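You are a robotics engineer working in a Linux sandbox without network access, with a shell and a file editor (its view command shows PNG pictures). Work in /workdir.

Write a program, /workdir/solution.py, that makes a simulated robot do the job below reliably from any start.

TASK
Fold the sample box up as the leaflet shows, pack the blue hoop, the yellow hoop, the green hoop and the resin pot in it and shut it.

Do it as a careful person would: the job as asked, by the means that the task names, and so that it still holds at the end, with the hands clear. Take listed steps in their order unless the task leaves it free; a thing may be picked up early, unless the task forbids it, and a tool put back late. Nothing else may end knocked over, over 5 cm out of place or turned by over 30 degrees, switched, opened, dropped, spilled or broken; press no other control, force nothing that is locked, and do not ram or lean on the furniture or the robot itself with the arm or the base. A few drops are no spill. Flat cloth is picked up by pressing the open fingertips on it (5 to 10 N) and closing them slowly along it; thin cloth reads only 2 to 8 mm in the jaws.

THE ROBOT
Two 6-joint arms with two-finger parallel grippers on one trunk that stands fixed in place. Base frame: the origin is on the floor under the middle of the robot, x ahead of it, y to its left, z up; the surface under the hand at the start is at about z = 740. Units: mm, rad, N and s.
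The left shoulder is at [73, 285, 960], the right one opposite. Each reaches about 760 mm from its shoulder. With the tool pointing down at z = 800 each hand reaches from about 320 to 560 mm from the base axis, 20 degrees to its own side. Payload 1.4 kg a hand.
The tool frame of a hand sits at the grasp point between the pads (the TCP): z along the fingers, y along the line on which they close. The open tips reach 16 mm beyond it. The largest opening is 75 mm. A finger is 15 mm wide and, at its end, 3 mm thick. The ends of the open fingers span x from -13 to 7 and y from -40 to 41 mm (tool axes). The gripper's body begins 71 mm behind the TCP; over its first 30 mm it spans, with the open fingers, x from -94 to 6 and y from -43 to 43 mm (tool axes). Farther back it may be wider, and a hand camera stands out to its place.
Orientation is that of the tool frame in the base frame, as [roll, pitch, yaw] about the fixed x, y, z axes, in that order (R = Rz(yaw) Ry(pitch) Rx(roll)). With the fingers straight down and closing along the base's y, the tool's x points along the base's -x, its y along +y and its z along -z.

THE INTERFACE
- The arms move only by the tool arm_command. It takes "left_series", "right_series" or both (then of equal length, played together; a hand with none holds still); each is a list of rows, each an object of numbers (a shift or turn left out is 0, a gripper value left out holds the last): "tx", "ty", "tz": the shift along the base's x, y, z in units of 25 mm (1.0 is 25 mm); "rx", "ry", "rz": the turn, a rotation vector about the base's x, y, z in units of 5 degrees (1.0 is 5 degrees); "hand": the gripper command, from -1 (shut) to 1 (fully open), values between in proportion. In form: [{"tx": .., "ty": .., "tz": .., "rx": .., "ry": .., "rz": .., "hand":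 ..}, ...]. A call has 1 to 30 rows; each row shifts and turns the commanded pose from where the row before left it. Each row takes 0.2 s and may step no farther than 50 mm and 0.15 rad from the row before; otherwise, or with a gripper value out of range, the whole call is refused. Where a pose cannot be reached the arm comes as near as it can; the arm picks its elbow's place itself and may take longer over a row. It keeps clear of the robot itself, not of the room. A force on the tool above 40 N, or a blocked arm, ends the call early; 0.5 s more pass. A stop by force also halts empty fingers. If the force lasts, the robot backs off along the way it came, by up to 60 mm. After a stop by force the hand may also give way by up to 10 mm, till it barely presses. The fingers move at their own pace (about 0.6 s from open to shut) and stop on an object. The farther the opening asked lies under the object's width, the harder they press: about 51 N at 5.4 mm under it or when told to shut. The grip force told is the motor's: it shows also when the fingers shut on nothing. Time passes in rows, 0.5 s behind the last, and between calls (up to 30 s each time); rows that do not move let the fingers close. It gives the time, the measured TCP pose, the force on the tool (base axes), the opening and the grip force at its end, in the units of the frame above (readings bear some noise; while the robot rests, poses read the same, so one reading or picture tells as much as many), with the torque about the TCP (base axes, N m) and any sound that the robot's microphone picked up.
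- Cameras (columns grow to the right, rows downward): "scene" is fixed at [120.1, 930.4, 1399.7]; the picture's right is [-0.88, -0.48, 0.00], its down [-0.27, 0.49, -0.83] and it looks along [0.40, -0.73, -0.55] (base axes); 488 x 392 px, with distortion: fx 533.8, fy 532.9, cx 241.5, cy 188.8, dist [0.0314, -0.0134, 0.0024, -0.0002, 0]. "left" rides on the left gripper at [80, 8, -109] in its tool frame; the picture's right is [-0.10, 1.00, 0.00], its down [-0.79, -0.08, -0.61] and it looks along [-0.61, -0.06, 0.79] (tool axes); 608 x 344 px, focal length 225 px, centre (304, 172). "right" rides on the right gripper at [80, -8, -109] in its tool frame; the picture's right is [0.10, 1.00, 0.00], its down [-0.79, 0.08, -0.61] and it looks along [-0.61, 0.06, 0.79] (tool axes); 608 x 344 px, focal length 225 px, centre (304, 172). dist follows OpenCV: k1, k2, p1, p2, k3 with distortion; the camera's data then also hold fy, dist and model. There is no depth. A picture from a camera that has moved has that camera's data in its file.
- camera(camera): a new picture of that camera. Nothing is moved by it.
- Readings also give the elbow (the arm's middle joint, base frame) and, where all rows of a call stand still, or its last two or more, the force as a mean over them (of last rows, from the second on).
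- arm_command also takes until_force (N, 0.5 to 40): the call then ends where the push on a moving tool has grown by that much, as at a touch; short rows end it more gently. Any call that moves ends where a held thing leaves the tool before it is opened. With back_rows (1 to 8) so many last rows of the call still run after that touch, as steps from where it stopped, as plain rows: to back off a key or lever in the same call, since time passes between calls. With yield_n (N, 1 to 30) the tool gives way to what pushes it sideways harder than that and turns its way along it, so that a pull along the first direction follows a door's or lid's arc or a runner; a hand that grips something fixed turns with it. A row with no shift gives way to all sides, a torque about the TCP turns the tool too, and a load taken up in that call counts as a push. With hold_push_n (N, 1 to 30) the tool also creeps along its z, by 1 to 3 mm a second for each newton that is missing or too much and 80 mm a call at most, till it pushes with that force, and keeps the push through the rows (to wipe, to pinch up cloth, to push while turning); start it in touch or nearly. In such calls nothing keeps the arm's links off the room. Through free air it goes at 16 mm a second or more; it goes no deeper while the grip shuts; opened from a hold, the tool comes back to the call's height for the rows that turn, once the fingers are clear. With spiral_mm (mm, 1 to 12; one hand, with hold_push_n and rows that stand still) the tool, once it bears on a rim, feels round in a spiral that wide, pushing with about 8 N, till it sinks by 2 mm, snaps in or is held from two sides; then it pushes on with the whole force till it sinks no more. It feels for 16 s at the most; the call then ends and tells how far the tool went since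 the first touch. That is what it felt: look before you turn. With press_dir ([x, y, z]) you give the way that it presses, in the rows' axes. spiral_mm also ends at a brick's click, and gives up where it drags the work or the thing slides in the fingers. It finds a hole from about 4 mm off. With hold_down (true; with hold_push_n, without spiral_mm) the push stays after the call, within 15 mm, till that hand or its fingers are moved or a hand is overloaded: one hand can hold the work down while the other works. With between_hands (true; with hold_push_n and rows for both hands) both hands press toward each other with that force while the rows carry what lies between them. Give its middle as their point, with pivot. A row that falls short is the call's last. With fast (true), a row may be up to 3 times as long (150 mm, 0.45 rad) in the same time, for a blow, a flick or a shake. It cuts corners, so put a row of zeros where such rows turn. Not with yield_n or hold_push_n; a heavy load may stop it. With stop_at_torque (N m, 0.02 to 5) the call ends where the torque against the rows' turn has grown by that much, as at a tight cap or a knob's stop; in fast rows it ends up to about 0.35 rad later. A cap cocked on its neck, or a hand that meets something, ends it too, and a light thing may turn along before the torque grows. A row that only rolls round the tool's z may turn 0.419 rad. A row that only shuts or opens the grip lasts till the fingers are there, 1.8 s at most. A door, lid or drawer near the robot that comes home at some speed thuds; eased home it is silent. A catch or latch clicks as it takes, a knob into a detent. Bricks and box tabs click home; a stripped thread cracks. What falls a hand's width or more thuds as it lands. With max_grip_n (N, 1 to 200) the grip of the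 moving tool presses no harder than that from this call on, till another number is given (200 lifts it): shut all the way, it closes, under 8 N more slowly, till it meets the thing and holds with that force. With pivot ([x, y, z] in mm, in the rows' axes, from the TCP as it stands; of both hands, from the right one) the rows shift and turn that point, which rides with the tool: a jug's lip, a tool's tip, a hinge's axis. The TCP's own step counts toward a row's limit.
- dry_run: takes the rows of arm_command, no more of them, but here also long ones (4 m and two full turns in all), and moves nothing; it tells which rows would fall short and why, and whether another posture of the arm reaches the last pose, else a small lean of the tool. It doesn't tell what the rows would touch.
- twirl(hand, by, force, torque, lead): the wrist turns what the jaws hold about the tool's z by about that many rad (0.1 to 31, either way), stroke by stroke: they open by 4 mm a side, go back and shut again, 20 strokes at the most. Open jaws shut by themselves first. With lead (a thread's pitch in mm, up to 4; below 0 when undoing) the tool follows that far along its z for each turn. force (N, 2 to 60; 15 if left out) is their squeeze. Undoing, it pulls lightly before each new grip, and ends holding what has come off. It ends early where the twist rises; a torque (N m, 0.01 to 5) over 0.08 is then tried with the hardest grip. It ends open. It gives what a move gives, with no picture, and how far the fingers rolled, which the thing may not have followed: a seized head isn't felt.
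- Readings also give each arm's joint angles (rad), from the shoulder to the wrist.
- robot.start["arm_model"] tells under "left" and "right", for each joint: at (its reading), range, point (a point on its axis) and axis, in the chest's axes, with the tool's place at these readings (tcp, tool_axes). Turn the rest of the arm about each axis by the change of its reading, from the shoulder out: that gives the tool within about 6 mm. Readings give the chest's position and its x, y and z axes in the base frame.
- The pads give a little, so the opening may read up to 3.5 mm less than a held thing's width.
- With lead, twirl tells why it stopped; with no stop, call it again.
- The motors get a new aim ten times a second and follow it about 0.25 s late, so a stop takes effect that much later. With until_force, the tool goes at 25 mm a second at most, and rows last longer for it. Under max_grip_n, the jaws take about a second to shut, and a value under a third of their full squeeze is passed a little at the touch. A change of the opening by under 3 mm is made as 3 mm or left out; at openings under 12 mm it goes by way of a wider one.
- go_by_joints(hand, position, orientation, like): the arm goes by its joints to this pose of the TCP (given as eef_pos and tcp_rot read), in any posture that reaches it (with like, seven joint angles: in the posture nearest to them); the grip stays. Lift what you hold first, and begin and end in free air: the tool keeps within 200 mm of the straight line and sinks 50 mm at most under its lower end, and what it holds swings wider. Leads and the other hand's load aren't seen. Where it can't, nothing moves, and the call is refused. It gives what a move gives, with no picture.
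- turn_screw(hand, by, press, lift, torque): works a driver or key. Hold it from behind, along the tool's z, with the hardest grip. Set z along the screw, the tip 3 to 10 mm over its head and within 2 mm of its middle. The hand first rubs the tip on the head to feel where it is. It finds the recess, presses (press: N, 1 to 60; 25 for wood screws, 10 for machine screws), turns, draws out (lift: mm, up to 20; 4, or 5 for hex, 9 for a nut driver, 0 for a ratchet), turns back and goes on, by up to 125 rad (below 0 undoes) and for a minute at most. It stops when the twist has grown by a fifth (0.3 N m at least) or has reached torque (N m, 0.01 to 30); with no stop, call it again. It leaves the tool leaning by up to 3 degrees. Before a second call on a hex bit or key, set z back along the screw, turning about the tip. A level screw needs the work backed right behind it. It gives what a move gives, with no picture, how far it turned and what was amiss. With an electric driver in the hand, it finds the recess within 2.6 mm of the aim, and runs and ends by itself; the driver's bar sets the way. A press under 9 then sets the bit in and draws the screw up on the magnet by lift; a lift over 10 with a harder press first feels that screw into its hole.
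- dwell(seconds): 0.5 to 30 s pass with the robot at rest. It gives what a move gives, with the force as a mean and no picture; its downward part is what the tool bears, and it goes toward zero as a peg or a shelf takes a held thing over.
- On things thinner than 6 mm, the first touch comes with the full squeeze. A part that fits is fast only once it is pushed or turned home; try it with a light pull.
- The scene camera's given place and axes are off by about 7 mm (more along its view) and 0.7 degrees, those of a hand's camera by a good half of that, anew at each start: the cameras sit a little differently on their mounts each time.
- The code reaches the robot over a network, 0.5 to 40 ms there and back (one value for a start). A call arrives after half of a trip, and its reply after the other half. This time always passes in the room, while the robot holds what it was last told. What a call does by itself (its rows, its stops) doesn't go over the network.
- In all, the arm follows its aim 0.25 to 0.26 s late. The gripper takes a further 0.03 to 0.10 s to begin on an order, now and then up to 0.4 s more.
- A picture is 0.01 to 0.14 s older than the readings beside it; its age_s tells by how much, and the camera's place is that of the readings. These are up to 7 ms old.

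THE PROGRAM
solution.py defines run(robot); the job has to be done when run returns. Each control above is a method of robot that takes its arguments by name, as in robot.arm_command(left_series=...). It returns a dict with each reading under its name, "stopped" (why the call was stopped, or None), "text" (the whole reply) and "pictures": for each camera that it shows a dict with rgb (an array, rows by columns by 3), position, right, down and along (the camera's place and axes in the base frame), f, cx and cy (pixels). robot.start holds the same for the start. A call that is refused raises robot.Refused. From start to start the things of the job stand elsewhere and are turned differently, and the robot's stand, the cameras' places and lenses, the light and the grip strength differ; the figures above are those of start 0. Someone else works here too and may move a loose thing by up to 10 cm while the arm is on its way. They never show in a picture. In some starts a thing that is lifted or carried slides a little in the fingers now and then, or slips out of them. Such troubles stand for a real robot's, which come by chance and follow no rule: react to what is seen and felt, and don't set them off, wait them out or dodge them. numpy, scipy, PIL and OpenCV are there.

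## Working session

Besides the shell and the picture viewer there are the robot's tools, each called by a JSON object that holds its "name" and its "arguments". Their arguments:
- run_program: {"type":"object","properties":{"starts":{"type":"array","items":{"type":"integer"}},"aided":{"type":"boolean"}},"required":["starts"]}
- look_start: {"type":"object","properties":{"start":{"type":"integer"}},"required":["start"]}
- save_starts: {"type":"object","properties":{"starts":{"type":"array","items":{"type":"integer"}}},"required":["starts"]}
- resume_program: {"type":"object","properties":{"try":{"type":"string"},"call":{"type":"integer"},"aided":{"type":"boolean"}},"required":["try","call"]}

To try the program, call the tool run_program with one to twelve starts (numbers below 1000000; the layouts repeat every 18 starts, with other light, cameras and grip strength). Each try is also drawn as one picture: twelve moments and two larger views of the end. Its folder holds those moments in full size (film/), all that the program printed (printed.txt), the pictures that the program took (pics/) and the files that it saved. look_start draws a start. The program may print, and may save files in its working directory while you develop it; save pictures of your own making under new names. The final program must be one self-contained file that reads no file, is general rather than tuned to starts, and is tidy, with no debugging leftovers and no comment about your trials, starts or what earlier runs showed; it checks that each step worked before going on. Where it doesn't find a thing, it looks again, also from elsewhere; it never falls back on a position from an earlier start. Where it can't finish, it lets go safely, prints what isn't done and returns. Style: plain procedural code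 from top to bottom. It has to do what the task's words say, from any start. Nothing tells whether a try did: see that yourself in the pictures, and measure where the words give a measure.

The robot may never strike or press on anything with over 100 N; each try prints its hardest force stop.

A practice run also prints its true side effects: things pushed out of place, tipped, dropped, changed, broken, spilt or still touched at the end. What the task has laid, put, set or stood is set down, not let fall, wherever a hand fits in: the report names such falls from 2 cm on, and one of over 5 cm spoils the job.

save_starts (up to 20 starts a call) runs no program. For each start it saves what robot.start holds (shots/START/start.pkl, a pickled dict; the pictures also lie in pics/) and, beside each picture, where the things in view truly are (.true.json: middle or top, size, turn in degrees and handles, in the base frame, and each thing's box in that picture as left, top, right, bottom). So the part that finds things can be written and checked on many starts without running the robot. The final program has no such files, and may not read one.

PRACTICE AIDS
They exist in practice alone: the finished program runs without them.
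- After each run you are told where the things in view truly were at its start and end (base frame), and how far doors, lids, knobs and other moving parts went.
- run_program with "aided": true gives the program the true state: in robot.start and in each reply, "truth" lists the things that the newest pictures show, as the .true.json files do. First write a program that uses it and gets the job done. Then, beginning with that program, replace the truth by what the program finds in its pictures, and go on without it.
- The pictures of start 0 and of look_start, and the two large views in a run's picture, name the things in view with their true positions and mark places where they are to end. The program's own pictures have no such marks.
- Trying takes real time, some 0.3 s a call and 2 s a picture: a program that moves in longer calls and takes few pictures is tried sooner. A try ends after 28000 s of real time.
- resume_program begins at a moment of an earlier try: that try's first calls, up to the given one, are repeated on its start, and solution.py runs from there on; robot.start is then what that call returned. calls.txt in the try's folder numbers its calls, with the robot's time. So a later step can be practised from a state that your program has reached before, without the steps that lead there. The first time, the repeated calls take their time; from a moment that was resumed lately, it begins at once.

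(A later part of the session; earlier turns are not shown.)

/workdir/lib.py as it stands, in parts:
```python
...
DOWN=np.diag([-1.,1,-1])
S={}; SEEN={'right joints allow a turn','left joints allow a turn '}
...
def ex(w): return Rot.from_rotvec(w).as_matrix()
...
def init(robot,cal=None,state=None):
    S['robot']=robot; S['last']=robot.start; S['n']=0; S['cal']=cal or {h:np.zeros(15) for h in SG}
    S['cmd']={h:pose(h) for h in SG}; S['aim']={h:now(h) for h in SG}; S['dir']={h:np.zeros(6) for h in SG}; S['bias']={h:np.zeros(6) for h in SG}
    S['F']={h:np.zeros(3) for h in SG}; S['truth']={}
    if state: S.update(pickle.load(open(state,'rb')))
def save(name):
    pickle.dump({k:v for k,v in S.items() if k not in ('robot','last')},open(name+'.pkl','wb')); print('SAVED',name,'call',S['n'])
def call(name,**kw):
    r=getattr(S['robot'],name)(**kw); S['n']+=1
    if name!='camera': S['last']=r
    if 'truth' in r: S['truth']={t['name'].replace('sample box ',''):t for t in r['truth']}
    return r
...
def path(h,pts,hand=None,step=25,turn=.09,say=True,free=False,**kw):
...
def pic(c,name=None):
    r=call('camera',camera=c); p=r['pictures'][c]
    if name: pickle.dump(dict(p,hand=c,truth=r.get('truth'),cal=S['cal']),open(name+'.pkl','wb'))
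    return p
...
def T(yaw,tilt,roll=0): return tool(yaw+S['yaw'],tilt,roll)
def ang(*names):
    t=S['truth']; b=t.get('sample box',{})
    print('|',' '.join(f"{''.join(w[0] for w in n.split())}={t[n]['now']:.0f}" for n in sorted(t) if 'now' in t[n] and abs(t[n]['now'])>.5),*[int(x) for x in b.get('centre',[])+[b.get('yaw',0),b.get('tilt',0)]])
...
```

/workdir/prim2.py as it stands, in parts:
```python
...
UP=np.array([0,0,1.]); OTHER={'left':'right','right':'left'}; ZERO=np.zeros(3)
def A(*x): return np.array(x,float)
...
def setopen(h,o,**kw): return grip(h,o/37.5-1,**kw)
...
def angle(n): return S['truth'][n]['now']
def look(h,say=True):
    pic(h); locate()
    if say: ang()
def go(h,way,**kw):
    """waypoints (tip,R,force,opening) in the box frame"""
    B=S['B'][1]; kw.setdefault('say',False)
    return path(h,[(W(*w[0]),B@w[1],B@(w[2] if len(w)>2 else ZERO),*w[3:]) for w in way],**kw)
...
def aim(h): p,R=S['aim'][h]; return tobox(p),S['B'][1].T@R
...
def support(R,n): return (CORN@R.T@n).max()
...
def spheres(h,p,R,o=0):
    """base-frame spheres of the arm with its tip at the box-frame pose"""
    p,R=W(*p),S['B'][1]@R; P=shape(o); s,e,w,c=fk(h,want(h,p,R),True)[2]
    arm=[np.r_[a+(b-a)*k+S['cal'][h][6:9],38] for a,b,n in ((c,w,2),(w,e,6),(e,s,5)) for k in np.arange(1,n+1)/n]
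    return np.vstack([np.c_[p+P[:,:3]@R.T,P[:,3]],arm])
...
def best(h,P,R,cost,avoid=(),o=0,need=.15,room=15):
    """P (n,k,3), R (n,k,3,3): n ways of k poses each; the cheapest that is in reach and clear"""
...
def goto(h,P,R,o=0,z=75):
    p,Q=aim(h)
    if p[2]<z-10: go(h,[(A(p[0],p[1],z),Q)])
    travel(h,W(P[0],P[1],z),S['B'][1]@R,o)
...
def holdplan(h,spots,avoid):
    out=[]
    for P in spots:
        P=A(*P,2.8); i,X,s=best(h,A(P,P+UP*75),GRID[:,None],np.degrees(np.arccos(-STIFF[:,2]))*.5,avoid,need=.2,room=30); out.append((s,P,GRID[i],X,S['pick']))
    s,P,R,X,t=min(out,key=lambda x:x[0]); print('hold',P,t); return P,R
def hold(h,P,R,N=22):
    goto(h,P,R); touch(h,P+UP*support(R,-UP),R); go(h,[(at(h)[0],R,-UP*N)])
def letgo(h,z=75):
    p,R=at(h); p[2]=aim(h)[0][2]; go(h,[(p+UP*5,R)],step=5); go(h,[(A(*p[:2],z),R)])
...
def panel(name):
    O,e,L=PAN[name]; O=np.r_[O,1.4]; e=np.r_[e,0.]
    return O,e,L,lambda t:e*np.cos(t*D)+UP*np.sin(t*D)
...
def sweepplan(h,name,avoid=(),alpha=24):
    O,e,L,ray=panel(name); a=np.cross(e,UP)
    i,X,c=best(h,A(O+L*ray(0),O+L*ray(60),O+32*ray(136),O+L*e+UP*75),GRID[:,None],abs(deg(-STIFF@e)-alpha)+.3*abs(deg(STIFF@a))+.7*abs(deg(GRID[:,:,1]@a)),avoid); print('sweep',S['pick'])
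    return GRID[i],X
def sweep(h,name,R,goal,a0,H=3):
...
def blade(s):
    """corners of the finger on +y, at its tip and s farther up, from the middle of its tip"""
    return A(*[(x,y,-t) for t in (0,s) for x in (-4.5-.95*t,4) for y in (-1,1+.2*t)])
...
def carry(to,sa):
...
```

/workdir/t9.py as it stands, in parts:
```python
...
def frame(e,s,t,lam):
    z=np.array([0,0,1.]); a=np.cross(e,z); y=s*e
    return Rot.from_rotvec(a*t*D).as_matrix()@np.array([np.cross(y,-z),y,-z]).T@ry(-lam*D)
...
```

```bash
cd /workdir
cat >> prim2.py <<'E'
def chain(a,b,r):
    """a point of the inner wall, and the way its outer face is pushed"""
    ray=lambda t:A(-np.cos(t*D),0,np.sin(t*D))
    return A(-69.1,0,1.4)+47.9*ray(a)+6.8*ray(a+b)+r*ray(a+2*b),ray(a+2*b+90)
def rollway(s,lam):
    R=ex(A(lam*D,0,0))@np.array([np.cross(s*A(1,0,0),-UP),s*A(1,0,0),-UP]).T; out=[]
    for a,b in ((0,26),(0,38),(20,38),(40,39),(60,41),(78,45),(88,52),(92,62),(92,72),(91,80),(90,86)):
        t=a+2*b; P,m=chain(a,b,33); pts=(blade(17 if t<140 else 0)*[1,s,1])@R.T
        P=P-m*(1.4+(pts@m).max()); o=50 if t<200 else P[0]+71.5
        out.append((P-A(o/2+1,0,0),R,m*2*(60<t<200),o))
    return out
def rollplan(h,avoid=()):
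    opts=[(s,lam) for s in (1,-1) for lam in range(-30,31,5)]; ways=[rollway(*o)[::3] for o in opts]
    i,X,c=best(h,A(*[[w[0] for w in x] for x in ways]),A(*[[w[1] for w in x] for x in ways]),A(*[abs(lam-10*s)*.5 for s,lam in opts]),avoid,50); print('roll',opts[i],S['pick'])
    return rollway(*opts[i]),X
def roll(h,way):
    P,R=way[0][:2]; goto(h,P,R,50,z=90)
    go(h,[(P+UP*30,R),(P,R)],free=True,step=15)
    for i,j in ((1,4),(4,6),(6,7),(7,8),(8,9),(9,11)): go(h,way[i:j],step=5,say=True)
    pic('scene'); pic(h)
    print(setopen(h,0,max_grip_n=25)[h+'_opening']); ang()
    p,R=aim(h); go(h,[(p,R,ZERO,36)],max_grip_n=200); go(h,[(p+UP*70,R)]); look(h)
E
cat > solution.py <<'E'
import sys; sys.path.insert(0,'/workdir')
from prim2 import *
def run(robot):
    init(robot,state='/workdir/runs/033_start0/lifted.pkl')
    R,X=sweepplan('right','inner wall'); way,Y=rollplan('right')
    hold('left',*holdplan('left',[(20,v) for v in (-25,0,25)],[X,Y]))
    sweep('right','inner wall',R,160,17); look('right'); save('swept')
    roll('right',way); letgo('left'); look('left'); save('wall')
E
```

```text
(no output)
```

{"name": "resume_program", "arguments": {"try": "033_start0", "call": 136, "aided": true}}

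```text
start 0: the program ran to its end; ended at 311 s after 30 calls; force stops 0; side effects: none; picture: runs/034_start0/film.png
truly, at the start (base frame, mm): sample box middle [375.0, 17.0, 741.0], turned -80.0 degrees; blue hoop middle [428.0, -212.0, 758.0], turned 169.0 degrees; sample box inside top [377.0, 17.0, 743.0], turned -80.0 degrees; yellow hoop middle [350.0, -197.0, 758.0], turned 169.0 degrees; green hoop middle [413.0, -295.0, 758.0], turned 169.0 degrees; resin pot middle [334.0, -280.0, 759.0], turned 169.0 degrees; sample box front wall middle [283.0, 1.0, 741.0], turned to -0.0 degrees (shut 90.0, open 0.0); sample box wall top middle [256.0, -3.0, 741.0], turned to -0.0 degrees (shut 90.0, open 0.0); sample box inner wall middle [230.0, -8.0, 741.0], turned to -0.0 degrees (shut 90.0, open 0.0); sample box left front ear middle [263.0, 110.0, 741.0], turned to -0.0 degrees (shut 90.0, open 0.0); sample box right front ear middle [300.0, -108.0, 741.0], turned to -0.0 degrees (shut 90.0, open 0.0); sample board middle [381.0, -246.0, 744.0], turned 169.0 degrees; sample box left side middle [357.0, 126.0, 741.0], turned to 0.0 degrees (shut 90.0, open 0.0); sample box right side middle [394.0, -92.0, 741.0], turned to 0.0 degrees (shut 90.0, open 0.0); sample box back wall middle [467.0, 33.0, 741.0], turned to -0.0 degrees (shut 90.0, open 0.0); sample box left back ear middle [448.0, 141.0, 741.0], turned to 0.0 degrees (shut 90.0, open 0.0)
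truly, at the end (base frame, mm): sample box middle [377.0, 73.0, 741.0], turned -17.0 degrees; blue hoop middle [428.0, -212.0, 758.0], turned 169.0 degrees; sample box inside top [377.0, 74.0, 743.0], turned -17.0 degrees; yellow hoop middle [350.0, -197.0, 758.0], turned 169.0 degrees; green hoop middle [413.0, -295.0, 758.0], turned 169.0 degrees; resin pot middle [334.0, -280.0, 759.0], turned 169.0 degrees; sample box left back ear middle [326.0, 158.0, 775.0], turned to 87.9 degrees (shut 90.0, open 0.0); sample box right front ear middle [422.0, -17.0, 775.0], turned to 77.9 degrees (shut 90.0, open 0.0); sample box inner wall middle [340.0, -46.0, 767.0], turned to 74.1 degrees (shut 90.0, open 0.0); sample box left side middle [283.0, 101.0, 763.0], turned to 62.8 degrees (shut 90.0, open 0.0); sample box left front ear middle [289.0, 31.0, 776.0], turned to 89.5 degrees (shut 90.0, open 0.0); sample box front wall middle [349.0, -17.0, 742.0], turned to 0.6 degrees (shut 90.0, open 0.0); sample box wall top middle [341.0, -43.0, 743.0], turned to 13.2 degrees (shut 90.0, open 0.0); sample box back wall middle [404.0, 162.0, 741.0], turned to 0.0 degrees (shut 90.0, open 0.0); sample box right back ear middle [464.0, 116.0, 774.0], turned to 86.9 degrees (shut 90.0, open 0.0); sample box right side middle [468.0, 44.0, 764.0], turned to 67.4 degrees (shut 90.0, open 0.0)
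truly, parts that move: sample box front wall turns from 90 (shut) to 0 (open) degrees: -0 at the start, -0.1 to 1.2 on the way, 0.6 at the end; sample box wall top turns from 90 (shut) to 0 (open) degrees: -0 at the start, -0 to 26.5 on the way, 13.2 at the end; sample box inner wall turns from 90 (shut) to 0 (open) degrees: -0 at the start, -0 to 147.2 on the way, 74.1 at the end; sample box left front ear turns from 90 (shut) to 0 (open) degrees: -0 at the start, -1.2 to 167.7 on the way, 89.5 at the end; sample box right front ear turns from 90 (shut) to 0 (open) degrees: -0 at the start, -0 to 88.7 on the way, 77.9 at the end; sample box left side turns from 90 (shut) to 0 (open) degrees: 0 at the start, 0 to 85.2 on the way, 62.8 at the end; sample box right side turns from 90 (shut) to 0 (open) degrees: 0 at the start, 0 to 75.4 on the way, 67.4 at the end; sample box back wall turns from 90 (shut) to 0 (open) degrees: -0 at the start, -0.4 to -0 on the way, 0 at the end
sweep r cost 4 m 0.77 gap 51 z [24. -5.] cam 89
roll (1, 10) r cost 0 m 0.27 gap 77 z [ 0. 10.] cam 90
hold [20.  25.   2.8] l cost 34 m 0.80 gap 16 z [ -0. -20.] cam 122
145 r aim [-133.3   -1.    40.9] err [-5.3 -4.  -1.9] F [-5.9 -0.3  2.4] o 0.0 34.5  | iw=45 lbe=88 lfe=90 ls=63 rbe=87 rfe=83 rs=65 wt=26 378 71 741 -17 0
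146 r aim [-85.3   0.   16.2] err [-10.2  -1.3  -6.6] F [-4.  -0.4  3.9] o 0.0 34.5  | iw=147 lbe=88 lfe=90 ls=63 rbe=87 rfe=83 rs=65 wt=26 378 71 741 -17 0
| fw=1 iw=74 lbe=88 lfe=90 ls=63 rbe=87 rfe=83 rs=65 wt=13 378 71 741 -17 0
SAVED swept call 148
152 r aim [-119.9    0.    69.2] err [7.5 1.4 0.6] F [-2.3  1.7  0.5] o 49.6 0.1  | fw=1 iw=74 lbe=88 lfe=90 ls=63 rbe=87 rfe=83 rs=65 wt=13 378 71 741 -17 0
153 r aim [-69.6   0.   63.1] err [ 3.4  3.4 -0.4] F [-2.5  1.5  0. ] o 49.6 0.0  | fw=1 iw=74 lbe=88 lfe=90 ls=63 rbe=87 rfe=83 rs=65 wt=13 378 71 741 -17 0
154 r aim [-58.8   0.   49.1] err [0.1 4.3 0.4] F [-2.2  1.3 -0.8] o 49.6 0.1  | fw=1 iw=74 lbe=88 lfe=90 ls=63 rbe=87 rfe=83 rs=65 wt=13 378 71 741 -17 0
155 r aim [-53.3   0.   35. ] err [5.6 2.1 1.2] F [-1.8  2.2  0.1] o 38.8 0.2  | fw=1 iw=74 lbe=88 lfe=90 ls=63 rbe=87 rfe=83 rs=65 wt=13 378 71 741 -17 0
156 r aim [-56.9  -0.   25.3] err [-0.5  8.  -0.1] F [-1.8  1.8  1.2] o 31.6 0.6  | fw=1 iw=74 lbe=88 lfe=90 ls=63 rbe=87 rfe=78 rs=71 wt=13 378 71 741 -17 0
157 r aim [-64.4  -0.   17.4] err [-1.9 11.9  4.9] F [2.  1.2 2.3] o 16.0 0.0  | fw=1 iw=74 lbe=88 lfe=90 ls=63 rbe=87 rfe=78 rs=75 wt=13 378 71 741 -17 0
0.0
| fw=1 iw=74 lbe=88 lfe=90 ls=63 rbe=87 rfe=87 rs=75 wt=13 378 71 741 -17 0
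| fw=1 iw=74 lbe=88 lfe=90 ls=63 rbe=87 rfe=78 rs=67 wt=13 378 71 741 -17 0
| fw=1 iw=74 lbe=88 lfe=90 ls=63 rbe=87 rfe=78 rs=67 wt=13 377 73 741 -17 0
SAVED wall call 166
```

```bash
cd /workdir && cat >> prim2.py <<'E'
def raise_wall(h,R,a0=17,H=3):
    e=A(-1,0,0); low=support(R,-UP); z=R[:,2]
    goto(h,A(-185,0,0),R); look(h,False)
    def edge(t,x=0):
        d=min(12,(51*np.sin(a0*D)-low-2.5)/-z[2])-(t>a0)
        return chain(0,t/2,47.5)[0]+d*z+e*(support(R,-e)+.2*d+1+x)
    go(h,[(edge(a0,10)-z*15,R)],free=True); go(h,[(edge(a0,10),R)],free=True)
    def face(a,b):
        P,m=chain(a,b,37); return P-m*(1.4+support(R,m)),R,m*2.5
    go(h,[(edge(a0),R,-e*H)]+[(edge(t),R,-e*H) for t in np.arange(76,a0+4,-8)[::-1]],step=3,say=True)
    for w in (((10,39),(25,39)),((40,39),(60,41)),((78,45),),((88,52),),((92,62),)):
        go(h,[face(*x) for x in w],step=4,say=True)
    pic('scene'); pic(h); save('over')
    go(h,[(face(*x)[0]+UP*3,R) for x in ((88,52),(78,45),(60,40),(40,30))]+[(A(-125,0,115),R)],step=8)
E
cat > solution.py <<'E'
import sys; sys.path.insert(0,'/workdir')
from prim2 import *
def run(robot):
    init(robot,state='/workdir/runs/033_start0/lifted.pkl')
    R,X=sweepplan('right','inner wall'); way,Y=rollplan('right')
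    hold('left',*holdplan('left',[(u,v) for v in (-25,0,25) for u in (20,40)],[X,Y]))
    raise_wall('right',R); look('right'); pic('scene'); save('swept')
E
```

```text
(no output)
```

{"name": "resume_program", "arguments": {"try": "033_start0", "call": 136, "aided": true}}

```text
start 0: the program ran to its end; ended at 296 s after 19 calls; force stops 0; side effects: sample box is still touched; picture: runs/035_start0/film.png
truly, at the start (base frame, mm): sample box middle [375.0, 17.0, 741.0], turned -80.0 degrees; blue hoop middle [428.0, -212.0, 758.0], turned 169.0 degrees; sample box inside top [377.0, 17.0, 743.0], turned -80.0 degrees; yellow hoop middle [350.0, -197.0, 758.0], turned 169.0 degrees; green hoop middle [413.0, -295.0, 758.0], turned 169.0 degrees; resin pot middle [334.0, -280.0, 759.0], turned 169.0 degrees; sample box front wall middle [283.0, 1.0, 741.0], turned to -0.0 degrees (shut 90.0, open 0.0); sample box wall top middle [256.0, -3.0, 741.0], turned to -0.0 degrees (shut 90.0, open 0.0); sample box inner wall middle [230.0, -8.0, 741.0], turned to -0.0 degrees (shut 90.0, open 0.0); sample box left front ear middle [263.0, 110.0, 741.0], turned to -0.0 degrees (shut 90.0, open 0.0); sample box right front ear middle [300.0, -108.0, 741.0], turned to -0.0 degrees (shut 90.0, open 0.0); sample board middle [381.0, -246.0, 744.0], turned 169.0 degrees; sample box left side middle [357.0, 126.0, 741.0], turned to 0.0 degrees (shut 90.0, open 0.0); sample box right side middle [394.0, -92.0, 741.0], turned to 0.0 degrees (shut 90.0, open 0.0); sample box back wall middle [467.0, 33.0, 741.0], turned to -0.0 degrees (shut 90.0, open 0.0); sample box left back ear middle [448.0, 141.0, 741.0], turned to 0.0 degrees (shut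 90.0, open 0.0)
truly, at the end (base frame, mm): sample box middle [378.0, 71.0, 741.0], turned -17.0 degrees; blue hoop middle [428.0, -212.0, 758.0], turned 169.0 degrees; sample box inside top [379.0, 73.0, 743.0], turned -17.0 degrees; yellow hoop middle [350.0, -197.0, 758.0], turned 169.0 degrees; green hoop middle [413.0, -295.0, 758.0], turned 169.0 degrees; resin pot middle [334.0, -280.0, 759.0], turned 169.0 degrees; sample box left back ear middle [330.0, 156.0, 774.0], turned to 87.9 degrees (shut 90.0, open 0.0); sample box back wall middle [405.0, 160.0, 741.0], turned to 0.0 degrees (shut 90.0, open 0.0); sample box inner wall middle [350.0, -23.0, 810.0], turned to 27.4 degrees (shut 90.0, open 0.0); sample box left side middle [287.0, 99.0, 764.0], turned to 67.9 degrees (shut 90.0, open 0.0); sample box wall top middle [349.0, -24.0, 783.0], turned to 16.0 degrees (shut 90.0, open 0.0); sample box right back ear middle [465.0, 115.0, 774.0], turned to 86.9 degrees (shut 90.0, open 0.0); sample box front wall middle [354.0, -9.0, 761.0], turned to 52.6 degrees (shut 90.0, open 0.0); sample box left front ear middle [294.0, 28.0, 775.0], turned to 89.8 degrees (shut 90.0, open 0.0); sample box right side middle [470.0, 43.0, 764.0], turned to 67.8 degrees (shut 90.0, open 0.0); sample box right front ear middle [424.0, -12.0, 775.0], turned to 88.7 degrees (shut 90.0, open 0.0)
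truly, parts that move: sample box front wall turns from 90 (shut) to 0 (open) degrees: -0 at the start, -0 to 99 on the way, 52.6 at the end; sample box wall top turns from 90 (shut) to 0 (open) degrees: -0 at the start, -0 to 34.6 on the way, 16 at the end; sample box inner wall turns from 90 (shut) to 0 (open) degrees: -0 at the start, -0 to 51.8 on the way, 27.4 at the end; sample box left front ear turns from 90 (shut) to 0 (open) degrees: -0 at the start, -0 to 139.1 on the way, 89.8 at the end; sample box right front ear turns from 90 (shut) to 0 (open) degrees: -0 at the start, -0 to 136.5 on the way, 88.7 at the end; sample box left side turns from 90 (shut) to 0 (open) degrees: 0 at the start, 0 to 75.5 on the way, 67.9 at the end; sample box right side turns from 90 (shut) to 0 (open) degrees: 0 at the start, 0 to 76.5 on the way, 67.8 at the end; sample box back wall turns from 90 (shut) to 0 (open) degrees: -0 at the start, -0 to -0 on the way, 0 at the end
sweep r cost 4 m 0.77 gap 51 z [24. -5.] cam 89
roll (1, 10) r cost 0 m 0.27 gap 77 z [ 0. 10.] cam 90
hold [40.  25.   2.8] l cost 5 m 0.81 gap 31 z [  5. -19.] cam 131
145 r aim [-134.4   -1.    41.7] err [-3.3 -4.1 -1.3] F [-5.5  0.9  2.9] o 0.0 34.6  | iw=47 lbe=88 lfe=90 ls=63 rbe=87 rfe=83 rs=65 wt=26 378 71 741 -17 0
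146 r aim [-110.2   -0.    64.5] err [-4.5 -5.2 -2.3] F [-3.4 -1.7 -0.5] o 0.0 34.3  | fw=24 iw=47 lbe=88 lfe=90 ls=63 rbe=87 rfe=83 rs=65 wt=26 378 71 741 -17 0
147 r aim [-63.9   0.   74.1] err [-0.6 -4.7 -0.8] F [-2.8  0.2  2.6] o 0.0 34.3  | fw=62 iw=51 lbe=88 lfe=90 ls=63 rbe=87 rfe=83 rs=65 wt=30 378 71 741 -17 0
148 r aim [-39.6   0.   63.8] err [ 1.4 -4.7  1.2] F [-2.3  1.2  4.4] o 0.0 34.4  | fw=85 iw=52 lbe=88 lfe=114 ls=65 rbe=87 rfe=112 rs=67 wt=29 378 71 741 -17 0
149 r aim [-28.8  -0.   48.8] err [ 4.3 -4.5  7. ] F [-5.7  1.4 14.1] o 0.0 34.6  | fw=99 iw=50 lbe=88 lfe=137 ls=74 rbe=87 rfe=134 rs=76 wt=29 378 71 741 -17 0
150 r aim [-29.4   0.   33.2] err [ 3.8 -2.2 14.8] F [-14.2  -0.8  32.5] o 0.0 34.7  | fw=99 iw=45 lbe=88 lfe=139 ls=76 rbe=87 rfe=136 rs=76 wt=35 378 71 741 -17 0
SAVED over call 152
| fw=53 iw=27 lbe=88 lfe=90 ls=68 rbe=87 rfe=89 rs=68 wt=16 378 71 741 -17 0
SAVED swept call 155
```

```bash
cd /workdir && ls runs/035_start0/pics && python -c "
import cv2,numpy as np,glob
f=sorted(glob.glob('runs/035_start0/pics/*.png'))
a=[cv2.imread(x) for x in f]
sc=[cv2.resize(i[120:290,230:488],None,fx=2.35,fy=2.35,interpolation=cv2.INTER_CUBIC)[:,:606] for i,x in zip(a,f) if 'scene' in x]
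hd=[i[:,:606] for i,x in zip(a,f) if 'right' in x][-2:]
cv2.imwrite('v/a.png',np.vstack([np.hstack(sc),np.hstack(hd)]))"
```

```text
174_left.json
174_left.png
180_right.json
180_right.png
191_scene.json
191_scene.png
192_right.json
192_right.png
194_right.json
194_right.png
195_scene.json
195_scene.png
```

View /workdir/v/a.png

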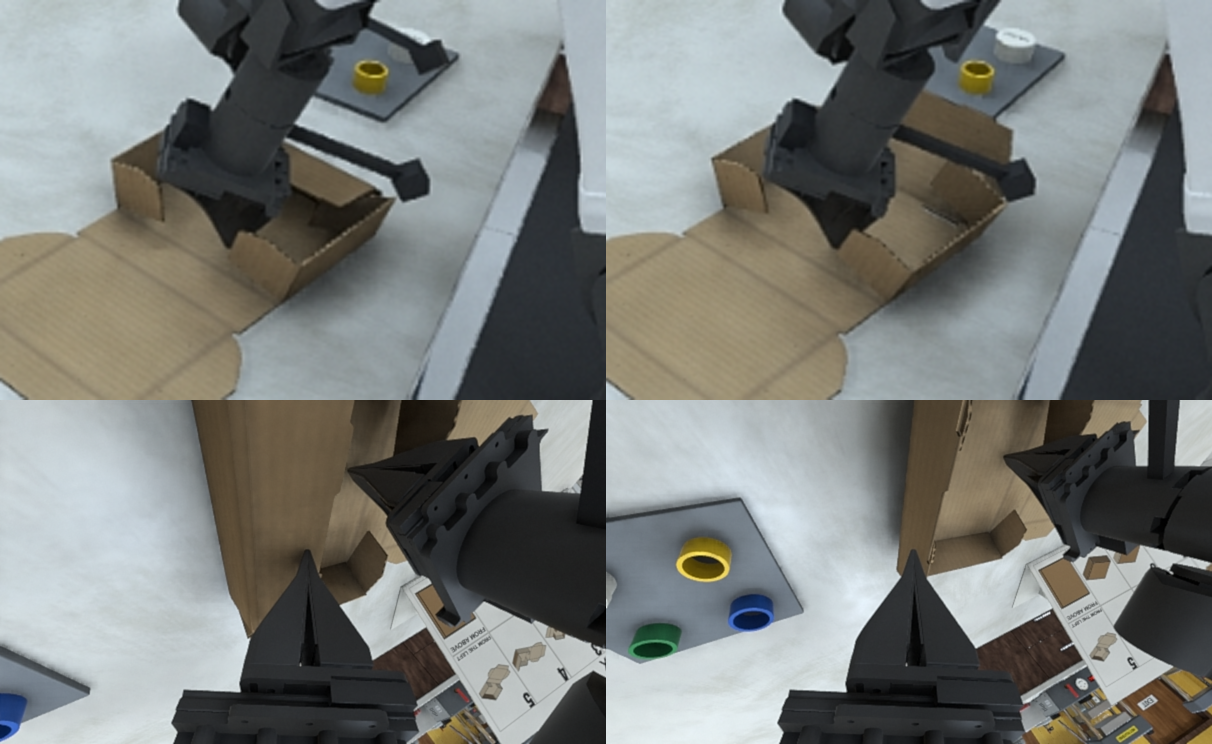

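```bash
cd /workdir
python - <<'E'
s=open('prim2.py').read()
s=s[:s.index('def chain')]
s+='''def chain(a,t,r):
    """a point of the inner wall at t degrees, the front wall being at a, and the way its outer face is pushed"""
    ray=lambda t:A(-np.cos(t*D),0,np.sin(t*D))
    return A(-69.1,0,1.4)+47.9*ray(a)+6.8*ray(a+.37*(t-a))+r*ray(t),ray(t+90)
def wallway(s,lam,a0=17):
    e=A(-1,0,0); frame=lambda t:ry(-t*D)@ex(A(lam*D,0,0))@np.array([np.cross(s*-e,-UP),s*-e,-UP]).T
    R=frame(24); z=R[:,2]; d=min(12,(51*np.sin(a0*D)-support(R,-UP)-2.5)/-z[2])
    edge=lambda t,x=0:chain(0,t,47.5)[0]+d*z+e*(support(R,-e)+.2*d+1+x)
    out=[(edge(a0,10)-z*15,R,ZERO,0),(edge(a0,10),R,ZERO,0)]+[(edge(t),R,-e*3,0) for t in np.linspace(a0,76,8)]
    for a,t,tilt,o in ((8,84,24,0),(16,94,20,20),(30,110,14,42),(45,128,8,62),(56,148,3,62),(60,166,0,62),(63,182,0,62),(76,186,0,62),(88,192,0,55),(90,212,0,46),(90,230,0,35),(90,245,0,26),(90,257,0,19)):
        R=frame(tilt); P,m=chain(a,t,36)
        out.append((P-m*(1.4+(blade(0)@R.T@m).max())-s*R[:,1]*(o/2+1),R,m*2.5*(t<200),o))
    return out
def wallplan(h,avoid=()):
    opts=[(s,lam) for s in (1,-1) for lam in range(-30,31,5)]; ways=[wallway(*o)[1::3] for o in opts]
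    i,X,c=best(h,A(*[[w[0] for w in x] for x in ways]),A(*[[w[1] for w in x] for x in ways]),A(*[abs(lam)*.5 for s,lam in opts]),avoid,50); print('wall',opts[i],S['pick'])
    return wallway(*opts[i]),X
def wall(h,way):
    goto(h,*way[0][:2]); look(h,False)
    go(h,way[:1],free=True); go(h,way[1:2],free=True)
    for i,j in ((2,10),(10,14),(14,16),(16,17),(17,19),(19,20),(20,21),(21,23)): go(h,way[i:j],step=3 if i==2 else 4,say=True)
    pic('scene'); pic(h); save('straddle')
    print(setopen(h,0,max_grip_n=15)[h+'_opening']); ang()
    p,R=aim(h); go(h,[(p-UP*6,R)],step=2,say=True)
    p,R=aim(h); go(h,[(p,R,ZERO,36)],max_grip_n=200); go(h,[(p+UP*70,R)]); look(h)
'''
open('prim2.py','w').write(s)
E
cat > solution.py <<'E'
import sys; sys.path.insert(0,'/workdir')
from prim2 import *
def run(robot):
    init(robot,state='/workdir/runs/033_start0/lifted.pkl')
    way,Y=wallplan('right')
    hold('left',*holdplan('left',[(u,v) for v in (-25,0,25) for u in (20,40)],[Y]))
    wall('right',way); pic('scene'); save('wall')
E
```

```text
(no output)
```

{"name": "resume_program", "arguments": {"try": "033_start0", "call": 136, "aided": true}}

```text
start 0: the program ran to its end; ended at 302 s after 24 calls; force stops 1, the hardest at 43 N; side effects: sample box is still touched; picture: runs/036_start0/film.png
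truly, at the start (base frame, mm): sample box middle [375.0, 17.0, 741.0], turned -80.0 degrees; blue hoop middle [428.0, -212.0, 758.0], turned 169.0 degrees; sample box inside top [377.0, 17.0, 743.0], turned -80.0 degrees; yellow hoop middle [350.0, -197.0, 758.0], turned 169.0 degrees; green hoop middle [413.0, -295.0, 758.0], turned 169.0 degrees; resin pot middle [334.0, -280.0, 759.0], turned 169.0 degrees; sample box front wall middle [283.0, 1.0, 741.0], turned to -0.0 degrees (shut 90.0, open 0.0); sample box wall top middle [256.0, -3.0, 741.0], turned to -0.0 degrees (shut 90.0, open 0.0); sample box inner wall middle [230.0, -8.0, 741.0], turned to -0.0 degrees (shut 90.0, open 0.0); sample box left front ear middle [263.0, 110.0, 741.0], turned to -0.0 degrees (shut 90.0, open 0.0); sample box right front ear middle [300.0, -108.0, 741.0], turned to -0.0 degrees (shut 90.0, open 0.0); sample board middle [381.0, -246.0, 744.0], turned 169.0 degrees; sample box left side middle [357.0, 126.0, 741.0], turned to 0.0 degrees (shut 90.0, open 0.0); sample box right side middle [394.0, -92.0, 741.0], turned to 0.0 degrees (shut 90.0, open 0.0); sample box back wall middle [467.0, 33.0, 741.0], turned to -0.0 degrees (shut 90.0, open 0.0); sample box left back ear middle [448.0, 141.0, 741.0], turned to 0.0 degrees (shut 90.0, open 0.0)
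truly, at the end (base frame, mm): sample box middle [378.0, 71.0, 741.0], turned -17.0 degrees; blue hoop middle [428.0, -212.0, 758.0], turned 169.0 degrees; sample box inside top [379.0, 73.0, 743.0], turned -17.0 degrees; yellow hoop middle [350.0, -197.0, 758.0], turned 169.0 degrees; green hoop middle [413.0, -295.0, 758.0], turned 169.0 degrees; resin pot middle [334.0, -280.0, 759.0], turned 169.0 degrees; sample box left back ear middle [330.0, 156.0, 774.0], turned to 87.9 degrees (shut 90.0, open 0.0); sample box back wall middle [405.0, 161.0, 741.0], turned to 0.0 degrees (shut 90.0, open 0.0); sample box inner wall middle [352.0, -16.0, 808.0], turned to 41.1 degrees (shut 90.0, open 0.0); sample box left side middle [287.0, 99.0, 764.0], turned to 68.4 degrees (shut 90.0, open 0.0); sample box wall top middle [350.0, -24.0, 783.0], turned to 17.3 degrees (shut 90.0, open 0.0); sample box right back ear middle [465.0, 115.0, 774.0], turned to 86.9 degrees (shut 90.0, open 0.0); sample box front wall middle [354.0, -9.0, 761.0], turned to 53.2 degrees (shut 90.0, open 0.0); sample box right front ear middle [424.0, -12.0, 775.0], turned to 88.7 degrees (shut 90.0, open 0.0); sample box left front ear middle [294.0, 28.0, 775.0], turned to 89.8 degrees (shut 90.0, open 0.0); sample box right side middle [470.0, 44.0, 764.0], turned to 68.0 degrees (shut 90.0, open 0.0)
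truly, parts that move: sample box front wall turns from 90 (shut) to 0 (open) degrees: -0 at the start, -0 to 93.5 on the way, 53.2 at the end; sample box wall top turns from 90 (shut) to 0 (open) degrees: -0 at the start, -0 to 35.9 on the way, 17.3 at the end; sample box inner wall turns from 90 (shut) to 0 (open) degrees: -0 at the start, -0 to 74 on the way, 41.1 at the end; sample box left front ear turns from 90 (shut) to 0 (open) degrees: -0 at the start, -0 to 155.8 on the way, 89.8 at the end; sample box right front ear turns from 90 (shut) to 0 (open) degrees: -0 at the start, -0 to 150.5 on the way, 88.7 at the end; sample box left side turns from 90 (shut) to 0 (open) degrees: 0 at the start, 0 to 88.6 on the way, 68.4 at the end; sample box right side turns from 90 (shut) to 0 (open) degrees: 0 at the start, 0 to 87.9 on the way, 68 at the end; sample box back wall turns from 90 (shut) to 0 (open) degrees: -0 at the start, -0 to -0 on the way, 0 at the end
wall (1, 0) r cost 0 m 0.38 gap 59 z [24.  0.] cam 90
hold [40.  25.   2.8] l cost 16 m 0.76 gap 24 z [ -3. -15.] cam 121
145 r aim [-134.8   -0.    39.7] err [-4.3 -2.7 -0.6] F [-5.8  0.8  3.3] o 0.0 34.6  | iw=44 lbe=88 lfe=90 ls=63 rbe=87 rfe=83 rs=65 wt=26 378 71 741 -17 0
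146 r aim [-115.8   -0.    67.1] err [-0.6 -3.4  0.4] F [-3.9 -0.2  2.7] o 62.2 0.0  | fw=43 iw=52 lbe=88 lfe=90 ls=63 rbe=87 rfe=83 rs=65 wt=32 378 71 741 -17 0
147 r aim [-89.4  -0.   59.9] err [ 2.1 -2.9  3.8] F [-2.1 -0.3  8.1] o 62.2 0.0  | fw=63 iw=62 lbe=88 lfe=103 ls=64 rbe=87 rfe=101 rs=66 wt=36 378 71 741 -17 0
148 r aim [-84.8   0.   50.8] err [12.6 -4.   4.8] F [-0.8  1.9  8.7] o 62.4 0.6  | fw=80 iw=62 lbe=88 lfe=130 ls=71 rbe=87 rfe=127 rs=73 wt=35 378 71 741 -17 0
149 r aim [-59.7  -0.   48.8] err [ 0.2 -2.4  3.5] F [-2.4  0.3  8. ] o 56.4 0.1  | fw=89 iw=62 lbe=88 lfe=148 ls=82 rbe=87 rfe=144 rs=82 wt=35 378 71 741 -17 0
150 r aim [-56.7   0.   36.7] err [ 6.2 -2.4 11.6] F [-3.7 -0.3 17.9] o 45.2 0.2  | fw=92 iw=62 lbe=88 lfe=156 ls=88 rbe=87 rfe=150 rs=87 wt=35 378 71 741 -17 0
151 r aim [-57.5  -0.   27.3] err [ 7.  -0.6 17.2] F [-3.2 -2.3 28.9] o 39.4 19.5  | fw=92 iw=66 lbe=88 lfe=156 ls=88 rbe=87 rfe=150 rs=87 wt=32 378 71 741 -17 0
152 r aim [-63.2  -0.   18. ] err [ 8.   0.9 23. ] F [-7.1 -1.2 33.6] o 31.8 51.1  | fw=92 iw=74 lbe=88 lfe=155 ls=88 rbe=87 rfe=150 rs=87 wt=24 378 71 741 -17 0
SAVED straddle call 154
31.8
| fw=92 iw=73 lbe=88 lfe=156 ls=89 rbe=87 rfe=150 rs=88 wt=25 378 71 741 -17 0
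TEXT 156 stopped in row 4 (right hand): the force on the tool passed its limit at 43 N (the readings are from after the stop); the commanded pose is now the measured one
156 r aim [-63.2  -0.   12. ] err [13.9 -1.7 37.6] F [-1.4 -1.4 13.9] o 35.2 11.7 stopped in row 4 (right hand): the force on the tool passed its limit at 43 N (the re | fw=93 iw=68 lbe=88 lfe=143 ls=85 rbe=87 rfe=141 rs=85 wt=27 378 71 741 -17 0
| fw=53 iw=41 lbe=88 lfe=90 ls=68 rbe=87 rfe=89 rs=68 wt=17 378 71 741 -17 0
SAVED wall call 160
```

```bash
cd /workdir
cat > solution.py <<'E'
import sys; sys.path.insert(0,'/workdir')
from prim2 import *
def run(robot):
    init(robot,state='/workdir/runs/031_start0/slid.pkl')
    for h,g,goals in (('right',-1,(140,150,160,170,176)),('left',1,(160,))):
        name=h+' side'; o=OTHER[h]; O,e,L,ray=panel(name); R,X=sweepplan(h,name); r=36
        def face(t):
            m=ray(t+90); return O+r*ray(t)-m*(1.4+support(R,m)),R,m*(2+t/50)
        goto(h,O+35*e,R,z=90)
        hold(o,*holdplan(o,[(u,-g*50) for u in (-20,20)],[X]))
        go(h,[(face(60)[0]+e*8,R)],free=True); go(h,[face(t) for t in range(70,131,10)],step=5)
        t0=130
        for t in goals: go(h,[face(x) for x in np.linspace(t0,t,4)],step=4,say=True); t0=t
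        pic(h)
        go(h,[(face(t)[0]+UP*3,R) for t in (150,130,110,85)]+[(O+25*e+UP*40,R),(O+25*e+UP*75,R)],step=8); look(h)
        letgo(o)
    save('sides')
E
```

```text
(no output)
```

{"name": "resume_program", "arguments": {"try": "031_start0", "call": 66, "aided": true}}

```text
start 0: the program ran to its end; ended at 176 s after 31 calls; force stops 0; side effects: none; picture: runs/037_start0/film.png
truly, at the start (base frame, mm): sample box middle [375.0, 17.0, 741.0], turned -80.0 degrees; blue hoop middle [428.0, -212.0, 758.0], turned 169.0 degrees; sample box inside top [377.0, 17.0, 743.0], turned -80.0 degrees; yellow hoop middle [350.0, -197.0, 758.0], turned 169.0 degrees; green hoop middle [413.0, -295.0, 758.0], turned 169.0 degrees; resin pot middle [334.0, -280.0, 759.0], turned 169.0 degrees; sample box front wall middle [283.0, 1.0, 741.0], turned to -0.0 degrees (shut 90.0, open 0.0); sample box wall top middle [256.0, -3.0, 741.0], turned to -0.0 degrees (shut 90.0, open 0.0); sample box inner wall middle [230.0, -8.0, 741.0], turned to -0.0 degrees (shut 90.0, open 0.0); sample box left front ear middle [263.0, 110.0, 741.0], turned to -0.0 degrees (shut 90.0, open 0.0); sample box right front ear middle [300.0, -108.0, 741.0], turned to -0.0 degrees (shut 90.0, open 0.0); sample board middle [381.0, -246.0, 744.0], turned 169.0 degrees; sample box left side middle [357.0, 126.0, 741.0], turned to 0.0 degrees (shut 90.0, open 0.0); sample box right side middle [394.0, -92.0, 741.0], turned to 0.0 degrees (shut 90.0, open 0.0); sample box back wall middle [467.0, 33.0, 741.0], turned to -0.0 degrees (shut 90.0, open 0.0); sample box left back ear middle [448.0, 141.0, 741.0], turned to 0.0 degrees (shut 90.0, open 0.0)
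truly, at the end (base frame, mm): sample box middle [402.0, 52.0, 742.0], turned -82.0 degrees; blue hoop middle [428.0, -212.0, 758.0], turned 169.0 degrees; sample box inside top [404.0, 52.0, 743.0], turned -82.0 degrees; yellow hoop middle [350.0, -197.0, 758.0], turned 169.0 degrees; green hoop middle [413.0, -295.0, 758.0], turned 169.0 degrees; resin pot middle [334.0, -280.0, 759.0], turned 169.0 degrees; sample box left side middle [389.0, 142.0, 765.0], turned to 79.3 degrees (shut 90.0, open 0.0); sample box right side middle [414.0, -34.0, 766.0], turned to 90.2 degrees (shut 90.0, open 0.0); sample box right front ear middle [328.0, -64.0, 766.0], turned to -37.9 degrees (shut 90.0, open 0.0); sample box left back ear middle [479.0, 163.0, 763.0], turned to -19.0 degrees (shut 90.0, open 0.0); sample box left front ear middle [296.0, 138.0, 763.0], turned to -18.9 degrees (shut 90.0, open 0.0); sample box front wall middle [309.0, 39.0, 742.0], turned to 0.0 degrees (shut 90.0, open 0.0); sample box right back ear middle [502.0, -39.0, 766.0], turned to -37.9 degrees (shut 90.0, open 0.0); sample box wall top middle [282.0, 35.0, 742.0], turned to -0.0 degrees (shut 90.0, open 0.0); sample box back wall middle [494.0, 64.0, 742.0], turned to -0.0 degrees (shut 90.0, open 0.0); sample box inner wall middle [256.0, 31.0, 742.0], turned to 0.0 degrees (shut 90.0, open 0.0)
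truly, parts that move: sample box front wall turns from 90 (shut) to 0 (open) degrees: -0 at the start, -0 to -0 on the way, 0 at the end; sample box wall top turns from 90 (shut) to 0 (open) degrees: -0 at the start, -0 to -0 on the way, -0 at the end; sample box inner wall turns from 90 (shut) to 0 (open) degrees: -0 at the start, -0 to -0 on the way, 0 at the end; sample box left front ear turns from 90 (shut) to 0 (open) degrees: -0 at the start, -31.3 to -0 on the way, -18.9 at the end; sample box right front ear turns from 90 (shut) to 0 (open) degrees: -0 at the start, -78 to -0 on the way, -37.9 at the end; sample box left side turns from 90 (shut) to 0 (open) degrees: 0 at the start, 0 to 148.8 on the way, 79.3 at the end; sample box right side turns from 90 (shut) to 0 (open) degrees: 0 at the start, 0 to 160.9 on the way, 90.2 at the end; sample box back wall turns from 90 (shut) to 0 (open) degrees: -0 at the start, -0 to -0 on the way, -0 at the end
sweep r cost 4 m 0.53 gap 65 z [ 8. 24.] cam 178
hold [-20.   50.    2.8] l cost 0 m 0.68 gap 38 z [14. -5.] cam 160
74 r aim [ -0.  -60.5  26.4] err [-0.6  3.9  2.8] F [-1.7 -4.1  6.4] o 0.0 39.7  | lbe=-1 lfe=-1 ls=68 rbe=-4 rfe=-4 rs=137 403 51 741 -82 0
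75 r aim [ -0.  -56.4  21.2] err [-1.1  2.4  4.1] F [-0.1 -5.6 10.6] o 0.0 39.3  | lbe=-1 lfe=-1 ls=68 rbe=-16 rfe=-16 rs=143 403 51 741 -82 0
76 r aim [ -0.  -53.4  15.6] err [-1.2  1.6  5.6] F [-1.1 -7.  14.9] o 0.0 39.2  | lbe=-1 lfe=-1 ls=68 rbe=-31 rfe=-31 rs=148 403 51 741 -82 0
77 r aim [  0.  -51.5  10. ] err [-1.3  2.7  4.6] F [-1.2 -5.1 13.8] o 0.0 38.9  | lbe=-1 lfe=-1 ls=68 rbe=-71 rfe=-71 rs=159 403 51 741 -82 0
78 r aim [  0.  -50.8   6.5] err [-1.2  2.3  6.5] F [-1.8 -7.1 19.2] o 0.0 39.8  | lbe=-1 lfe=-1 ls=68 rbe=-78 rfe=-78 rs=161 403 51 741 -82 0
| lbe=-1 lfe=-1 ls=68 rbe=-38 rfe=-38 rs=90 403 51 741 -82 0
sweep l cost 4 m 0.76 gap 65 z [  8. -24.] cam -178
hold [-20.  -50.    2.8] r cost 0 m 0.43 gap 52 z [ 11. -10.] cam 140
92 l aim [ 0.  53.4 15.6] err [0.6 2.9 4.2] F [-1.3 10.8 22.8] o 0.0 39.5  | lbe=-31 lfe=-31 ls=149 rbe=-38 rfe=-38 rs=90 402 52 741 -82 0
| lbe=-19 lfe=-19 ls=79 rbe=-38 rfe=-38 rs=90 402 52 741 -82 0
SAVED sides call 97
```

```bash
cd /workdir
cat > solution.py <<'E'
import sys; sys.path.insert(0,'/workdir')
from prim2 import *
def run(robot):
    init(robot,state='/workdir/runs/037_start0/sides.pkl')
    h='left'; name='left side'; o='right'; O,e,L,ray=panel(name); R=DOWN; r=36
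    def face(t,s):
        m=ray(t+90*s); return O+r*ray(t)-m*(1.4+support(R,m)),R,m
    goto(h,O+35*e,R,z=90)
    hold(o,*holdplan(o,[(u,-60) for u in (-20,20)],[spheres(h,O-20*e+UP*30,R)]))
    def a(): return angle(name)
    go(h,[(face(60,1)[0],R)],free=True)
    for t,wait in ((110,0),(130,0),(130,30)):
        go(h,[face(x,1) for x in range(70,t+1,10)],step=5); m=a()
        if wait: call('dwell',seconds=wait)
        go(h,[face(x,1)[:2] for x in range(t,59,-10)],step=5); print(t,wait,m,a())
    go(h,[(face(60,1)[0]+UP*40,R),(face(110,-1)[0]+UP*40,R),(face(110,-1)[0],R)],free=True)
    for t in (75,65,55,45,35,20):
        go(h,[face(x,-1) for x in np.linspace(100,t,6)],step=5); m=a()
        go(h,[face(x,-1)[:2] for x in np.linspace(t,110,6)],step=5); print(t,m,a())
    call('dwell',seconds=30); pic(h); print(a())
    go(h,[(face(110,-1)[0]+UP*40,R),(face(30,1)[0]+UP*55,R),(face(30,1)[0],R)],free=True)
    for t in (80,100,120,132):
        go(h,[face(x,1) for x in np.linspace(40,t,8)],step=5); m=a()
        go(h,[face(x,1)[:2] for x in np.linspace(t,35,8)],step=5); print(t,m,a())
E
```

```text
(no output)
```

{"name": "resume_program", "arguments": {"try": "037_start0", "call": 97, "aided": true}}

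```text
start 0: the program ran to its end; ended at 329 s after 38 calls; force stops 0; side effects: sample box is still touched; picture: runs/038_start0/film.png
truly, at the start (base frame, mm): sample box middle [375.0, 17.0, 741.0], turned -80.0 degrees; blue hoop middle [428.0, -212.0, 758.0], turned 169.0 degrees; sample box inside top [377.0, 17.0, 743.0], turned -80.0 degrees; yellow hoop middle [350.0, -197.0, 758.0], turned 169.0 degrees; green hoop middle [413.0, -295.0, 758.0], turned 169.0 degrees; resin pot middle [334.0, -280.0, 759.0], turned 169.0 degrees; sample box front wall middle [283.0, 1.0, 741.0], turned to -0.0 degrees (shut 90.0, open 0.0); sample box wall top middle [256.0, -3.0, 741.0], turned to -0.0 degrees (shut 90.0, open 0.0); sample box inner wall middle [230.0, -8.0, 741.0], turned to -0.0 degrees (shut 90.0, open 0.0); sample box left front ear middle [263.0, 110.0, 741.0], turned to -0.0 degrees (shut 90.0, open 0.0); sample box right front ear middle [300.0, -108.0, 741.0], turned to -0.0 degrees (shut 90.0, open 0.0); sample board middle [381.0, -246.0, 744.0], turned 169.0 degrees; sample box left side middle [357.0, 126.0, 741.0], turned to 0.0 degrees (shut 90.0, open 0.0); sample box right side middle [394.0, -92.0, 741.0], turned to 0.0 degrees (shut 90.0, open 0.0); sample box back wall middle [467.0, 33.0, 741.0], turned to -0.0 degrees (shut 90.0, open 0.0); sample box left back ear middle [448.0, 141.0, 741.0], turned to 0.0 degrees (shut 90.0, open 0.0)
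truly, at the end (base frame, mm): sample box middle [402.0, 54.0, 741.0], turned -82.0 degrees; blue hoop middle [428.0, -212.0, 758.0], turned 169.0 degrees; sample box inside top [404.0, 54.0, 743.0], turned -82.0 degrees; yellow hoop middle [350.0, -197.0, 758.0], turned 169.0 degrees; green hoop middle [413.0, -295.0, 758.0], turned 169.0 degrees; resin pot middle [334.0, -280.0, 759.0], turned 169.0 degrees; sample box left side middle [391.0, 144.0, 765.0], turned to 79.3 degrees (shut 90.0, open 0.0); sample box right side middle [414.0, -32.0, 766.0], turned to 90.2 degrees (shut 90.0, open 0.0); sample box right front ear middle [328.0, -61.0, 766.0], turned to -37.9 degrees (shut 90.0, open 0.0); sample box left back ear middle [480.0, 163.0, 764.0], turned to -15.8 degrees (shut 90.0, open 0.0); sample box front wall middle [310.0, 42.0, 742.0], turned to 0.0 degrees (shut 90.0, open 0.0); sample box left front ear middle [296.0, 139.0, 764.0], turned to -14.7 degrees (shut 90.0, open 0.0); sample box right back ear middle [502.0, -37.0, 766.0], turned to -37.9 degrees (shut 90.0, open 0.0); sample box wall top middle [283.0, 38.0, 742.0], turned to -0.0 degrees (shut 90.0, open 0.0); sample box back wall middle [495.0, 66.0, 741.0], turned to 0.0 degrees (shut 90.0, open 0.0); sample box inner wall middle [256.0, 35.0, 742.0], turned to -0.0 degrees (shut 90.0, open 0.0)
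truly, parts that move: sample box front wall turns from 90 (shut) to 0 (open) degrees: -0 at the start, -0 to -0 on the way, 0 at the end; sample box wall top turns from 90 (shut) to 0 (open) degrees: -0 at the start, -0 to -0 on the way, -0 at the end; sample box inner wall turns from 90 (shut) to 0 (open) degrees: -0 at the start, -0 to -0 on the way, -0 at the end; sample box left front ear turns from 90 (shut) to 0 (open) degrees: -0 at the start, -31.3 to -0 on the way, -14.7 at the end; sample box right front ear turns from 90 (shut) to 0 (open) degrees: -0 at the start, -78 to -0 on the way, -37.9 at the end; sample box left side turns from 90 (shut) to 0 (open) degrees: 0 at the start, 0 to 148.8 on the way, 79.3 at the end; sample box right side turns from 90 (shut) to 0 (open) degrees: 0 at the start, 0 to 160.9 on the way, 90.2 at the end; sample box back wall turns from 90 (shut) to 0 (open) degrees: -0 at the start, -0 to -0 on the way, 0 at the end
hold [-20.  -60.    2.8] r cost 0 m 0.47 gap 30 z [14. -5.] cam 160
110 0 107.1 79.3
130 0 125.4 79.3
130 30 123.5 79.3
75 76.2 76.3
65 76.1 76.2
55 76.0 76.1
45 75.2 75.4
35 74.1 75.1
20 72.4 72.9
72.9
80 90.7 79.3
100 103.1 79.3
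120 118.8 79.3
132 130.1 79.3
```

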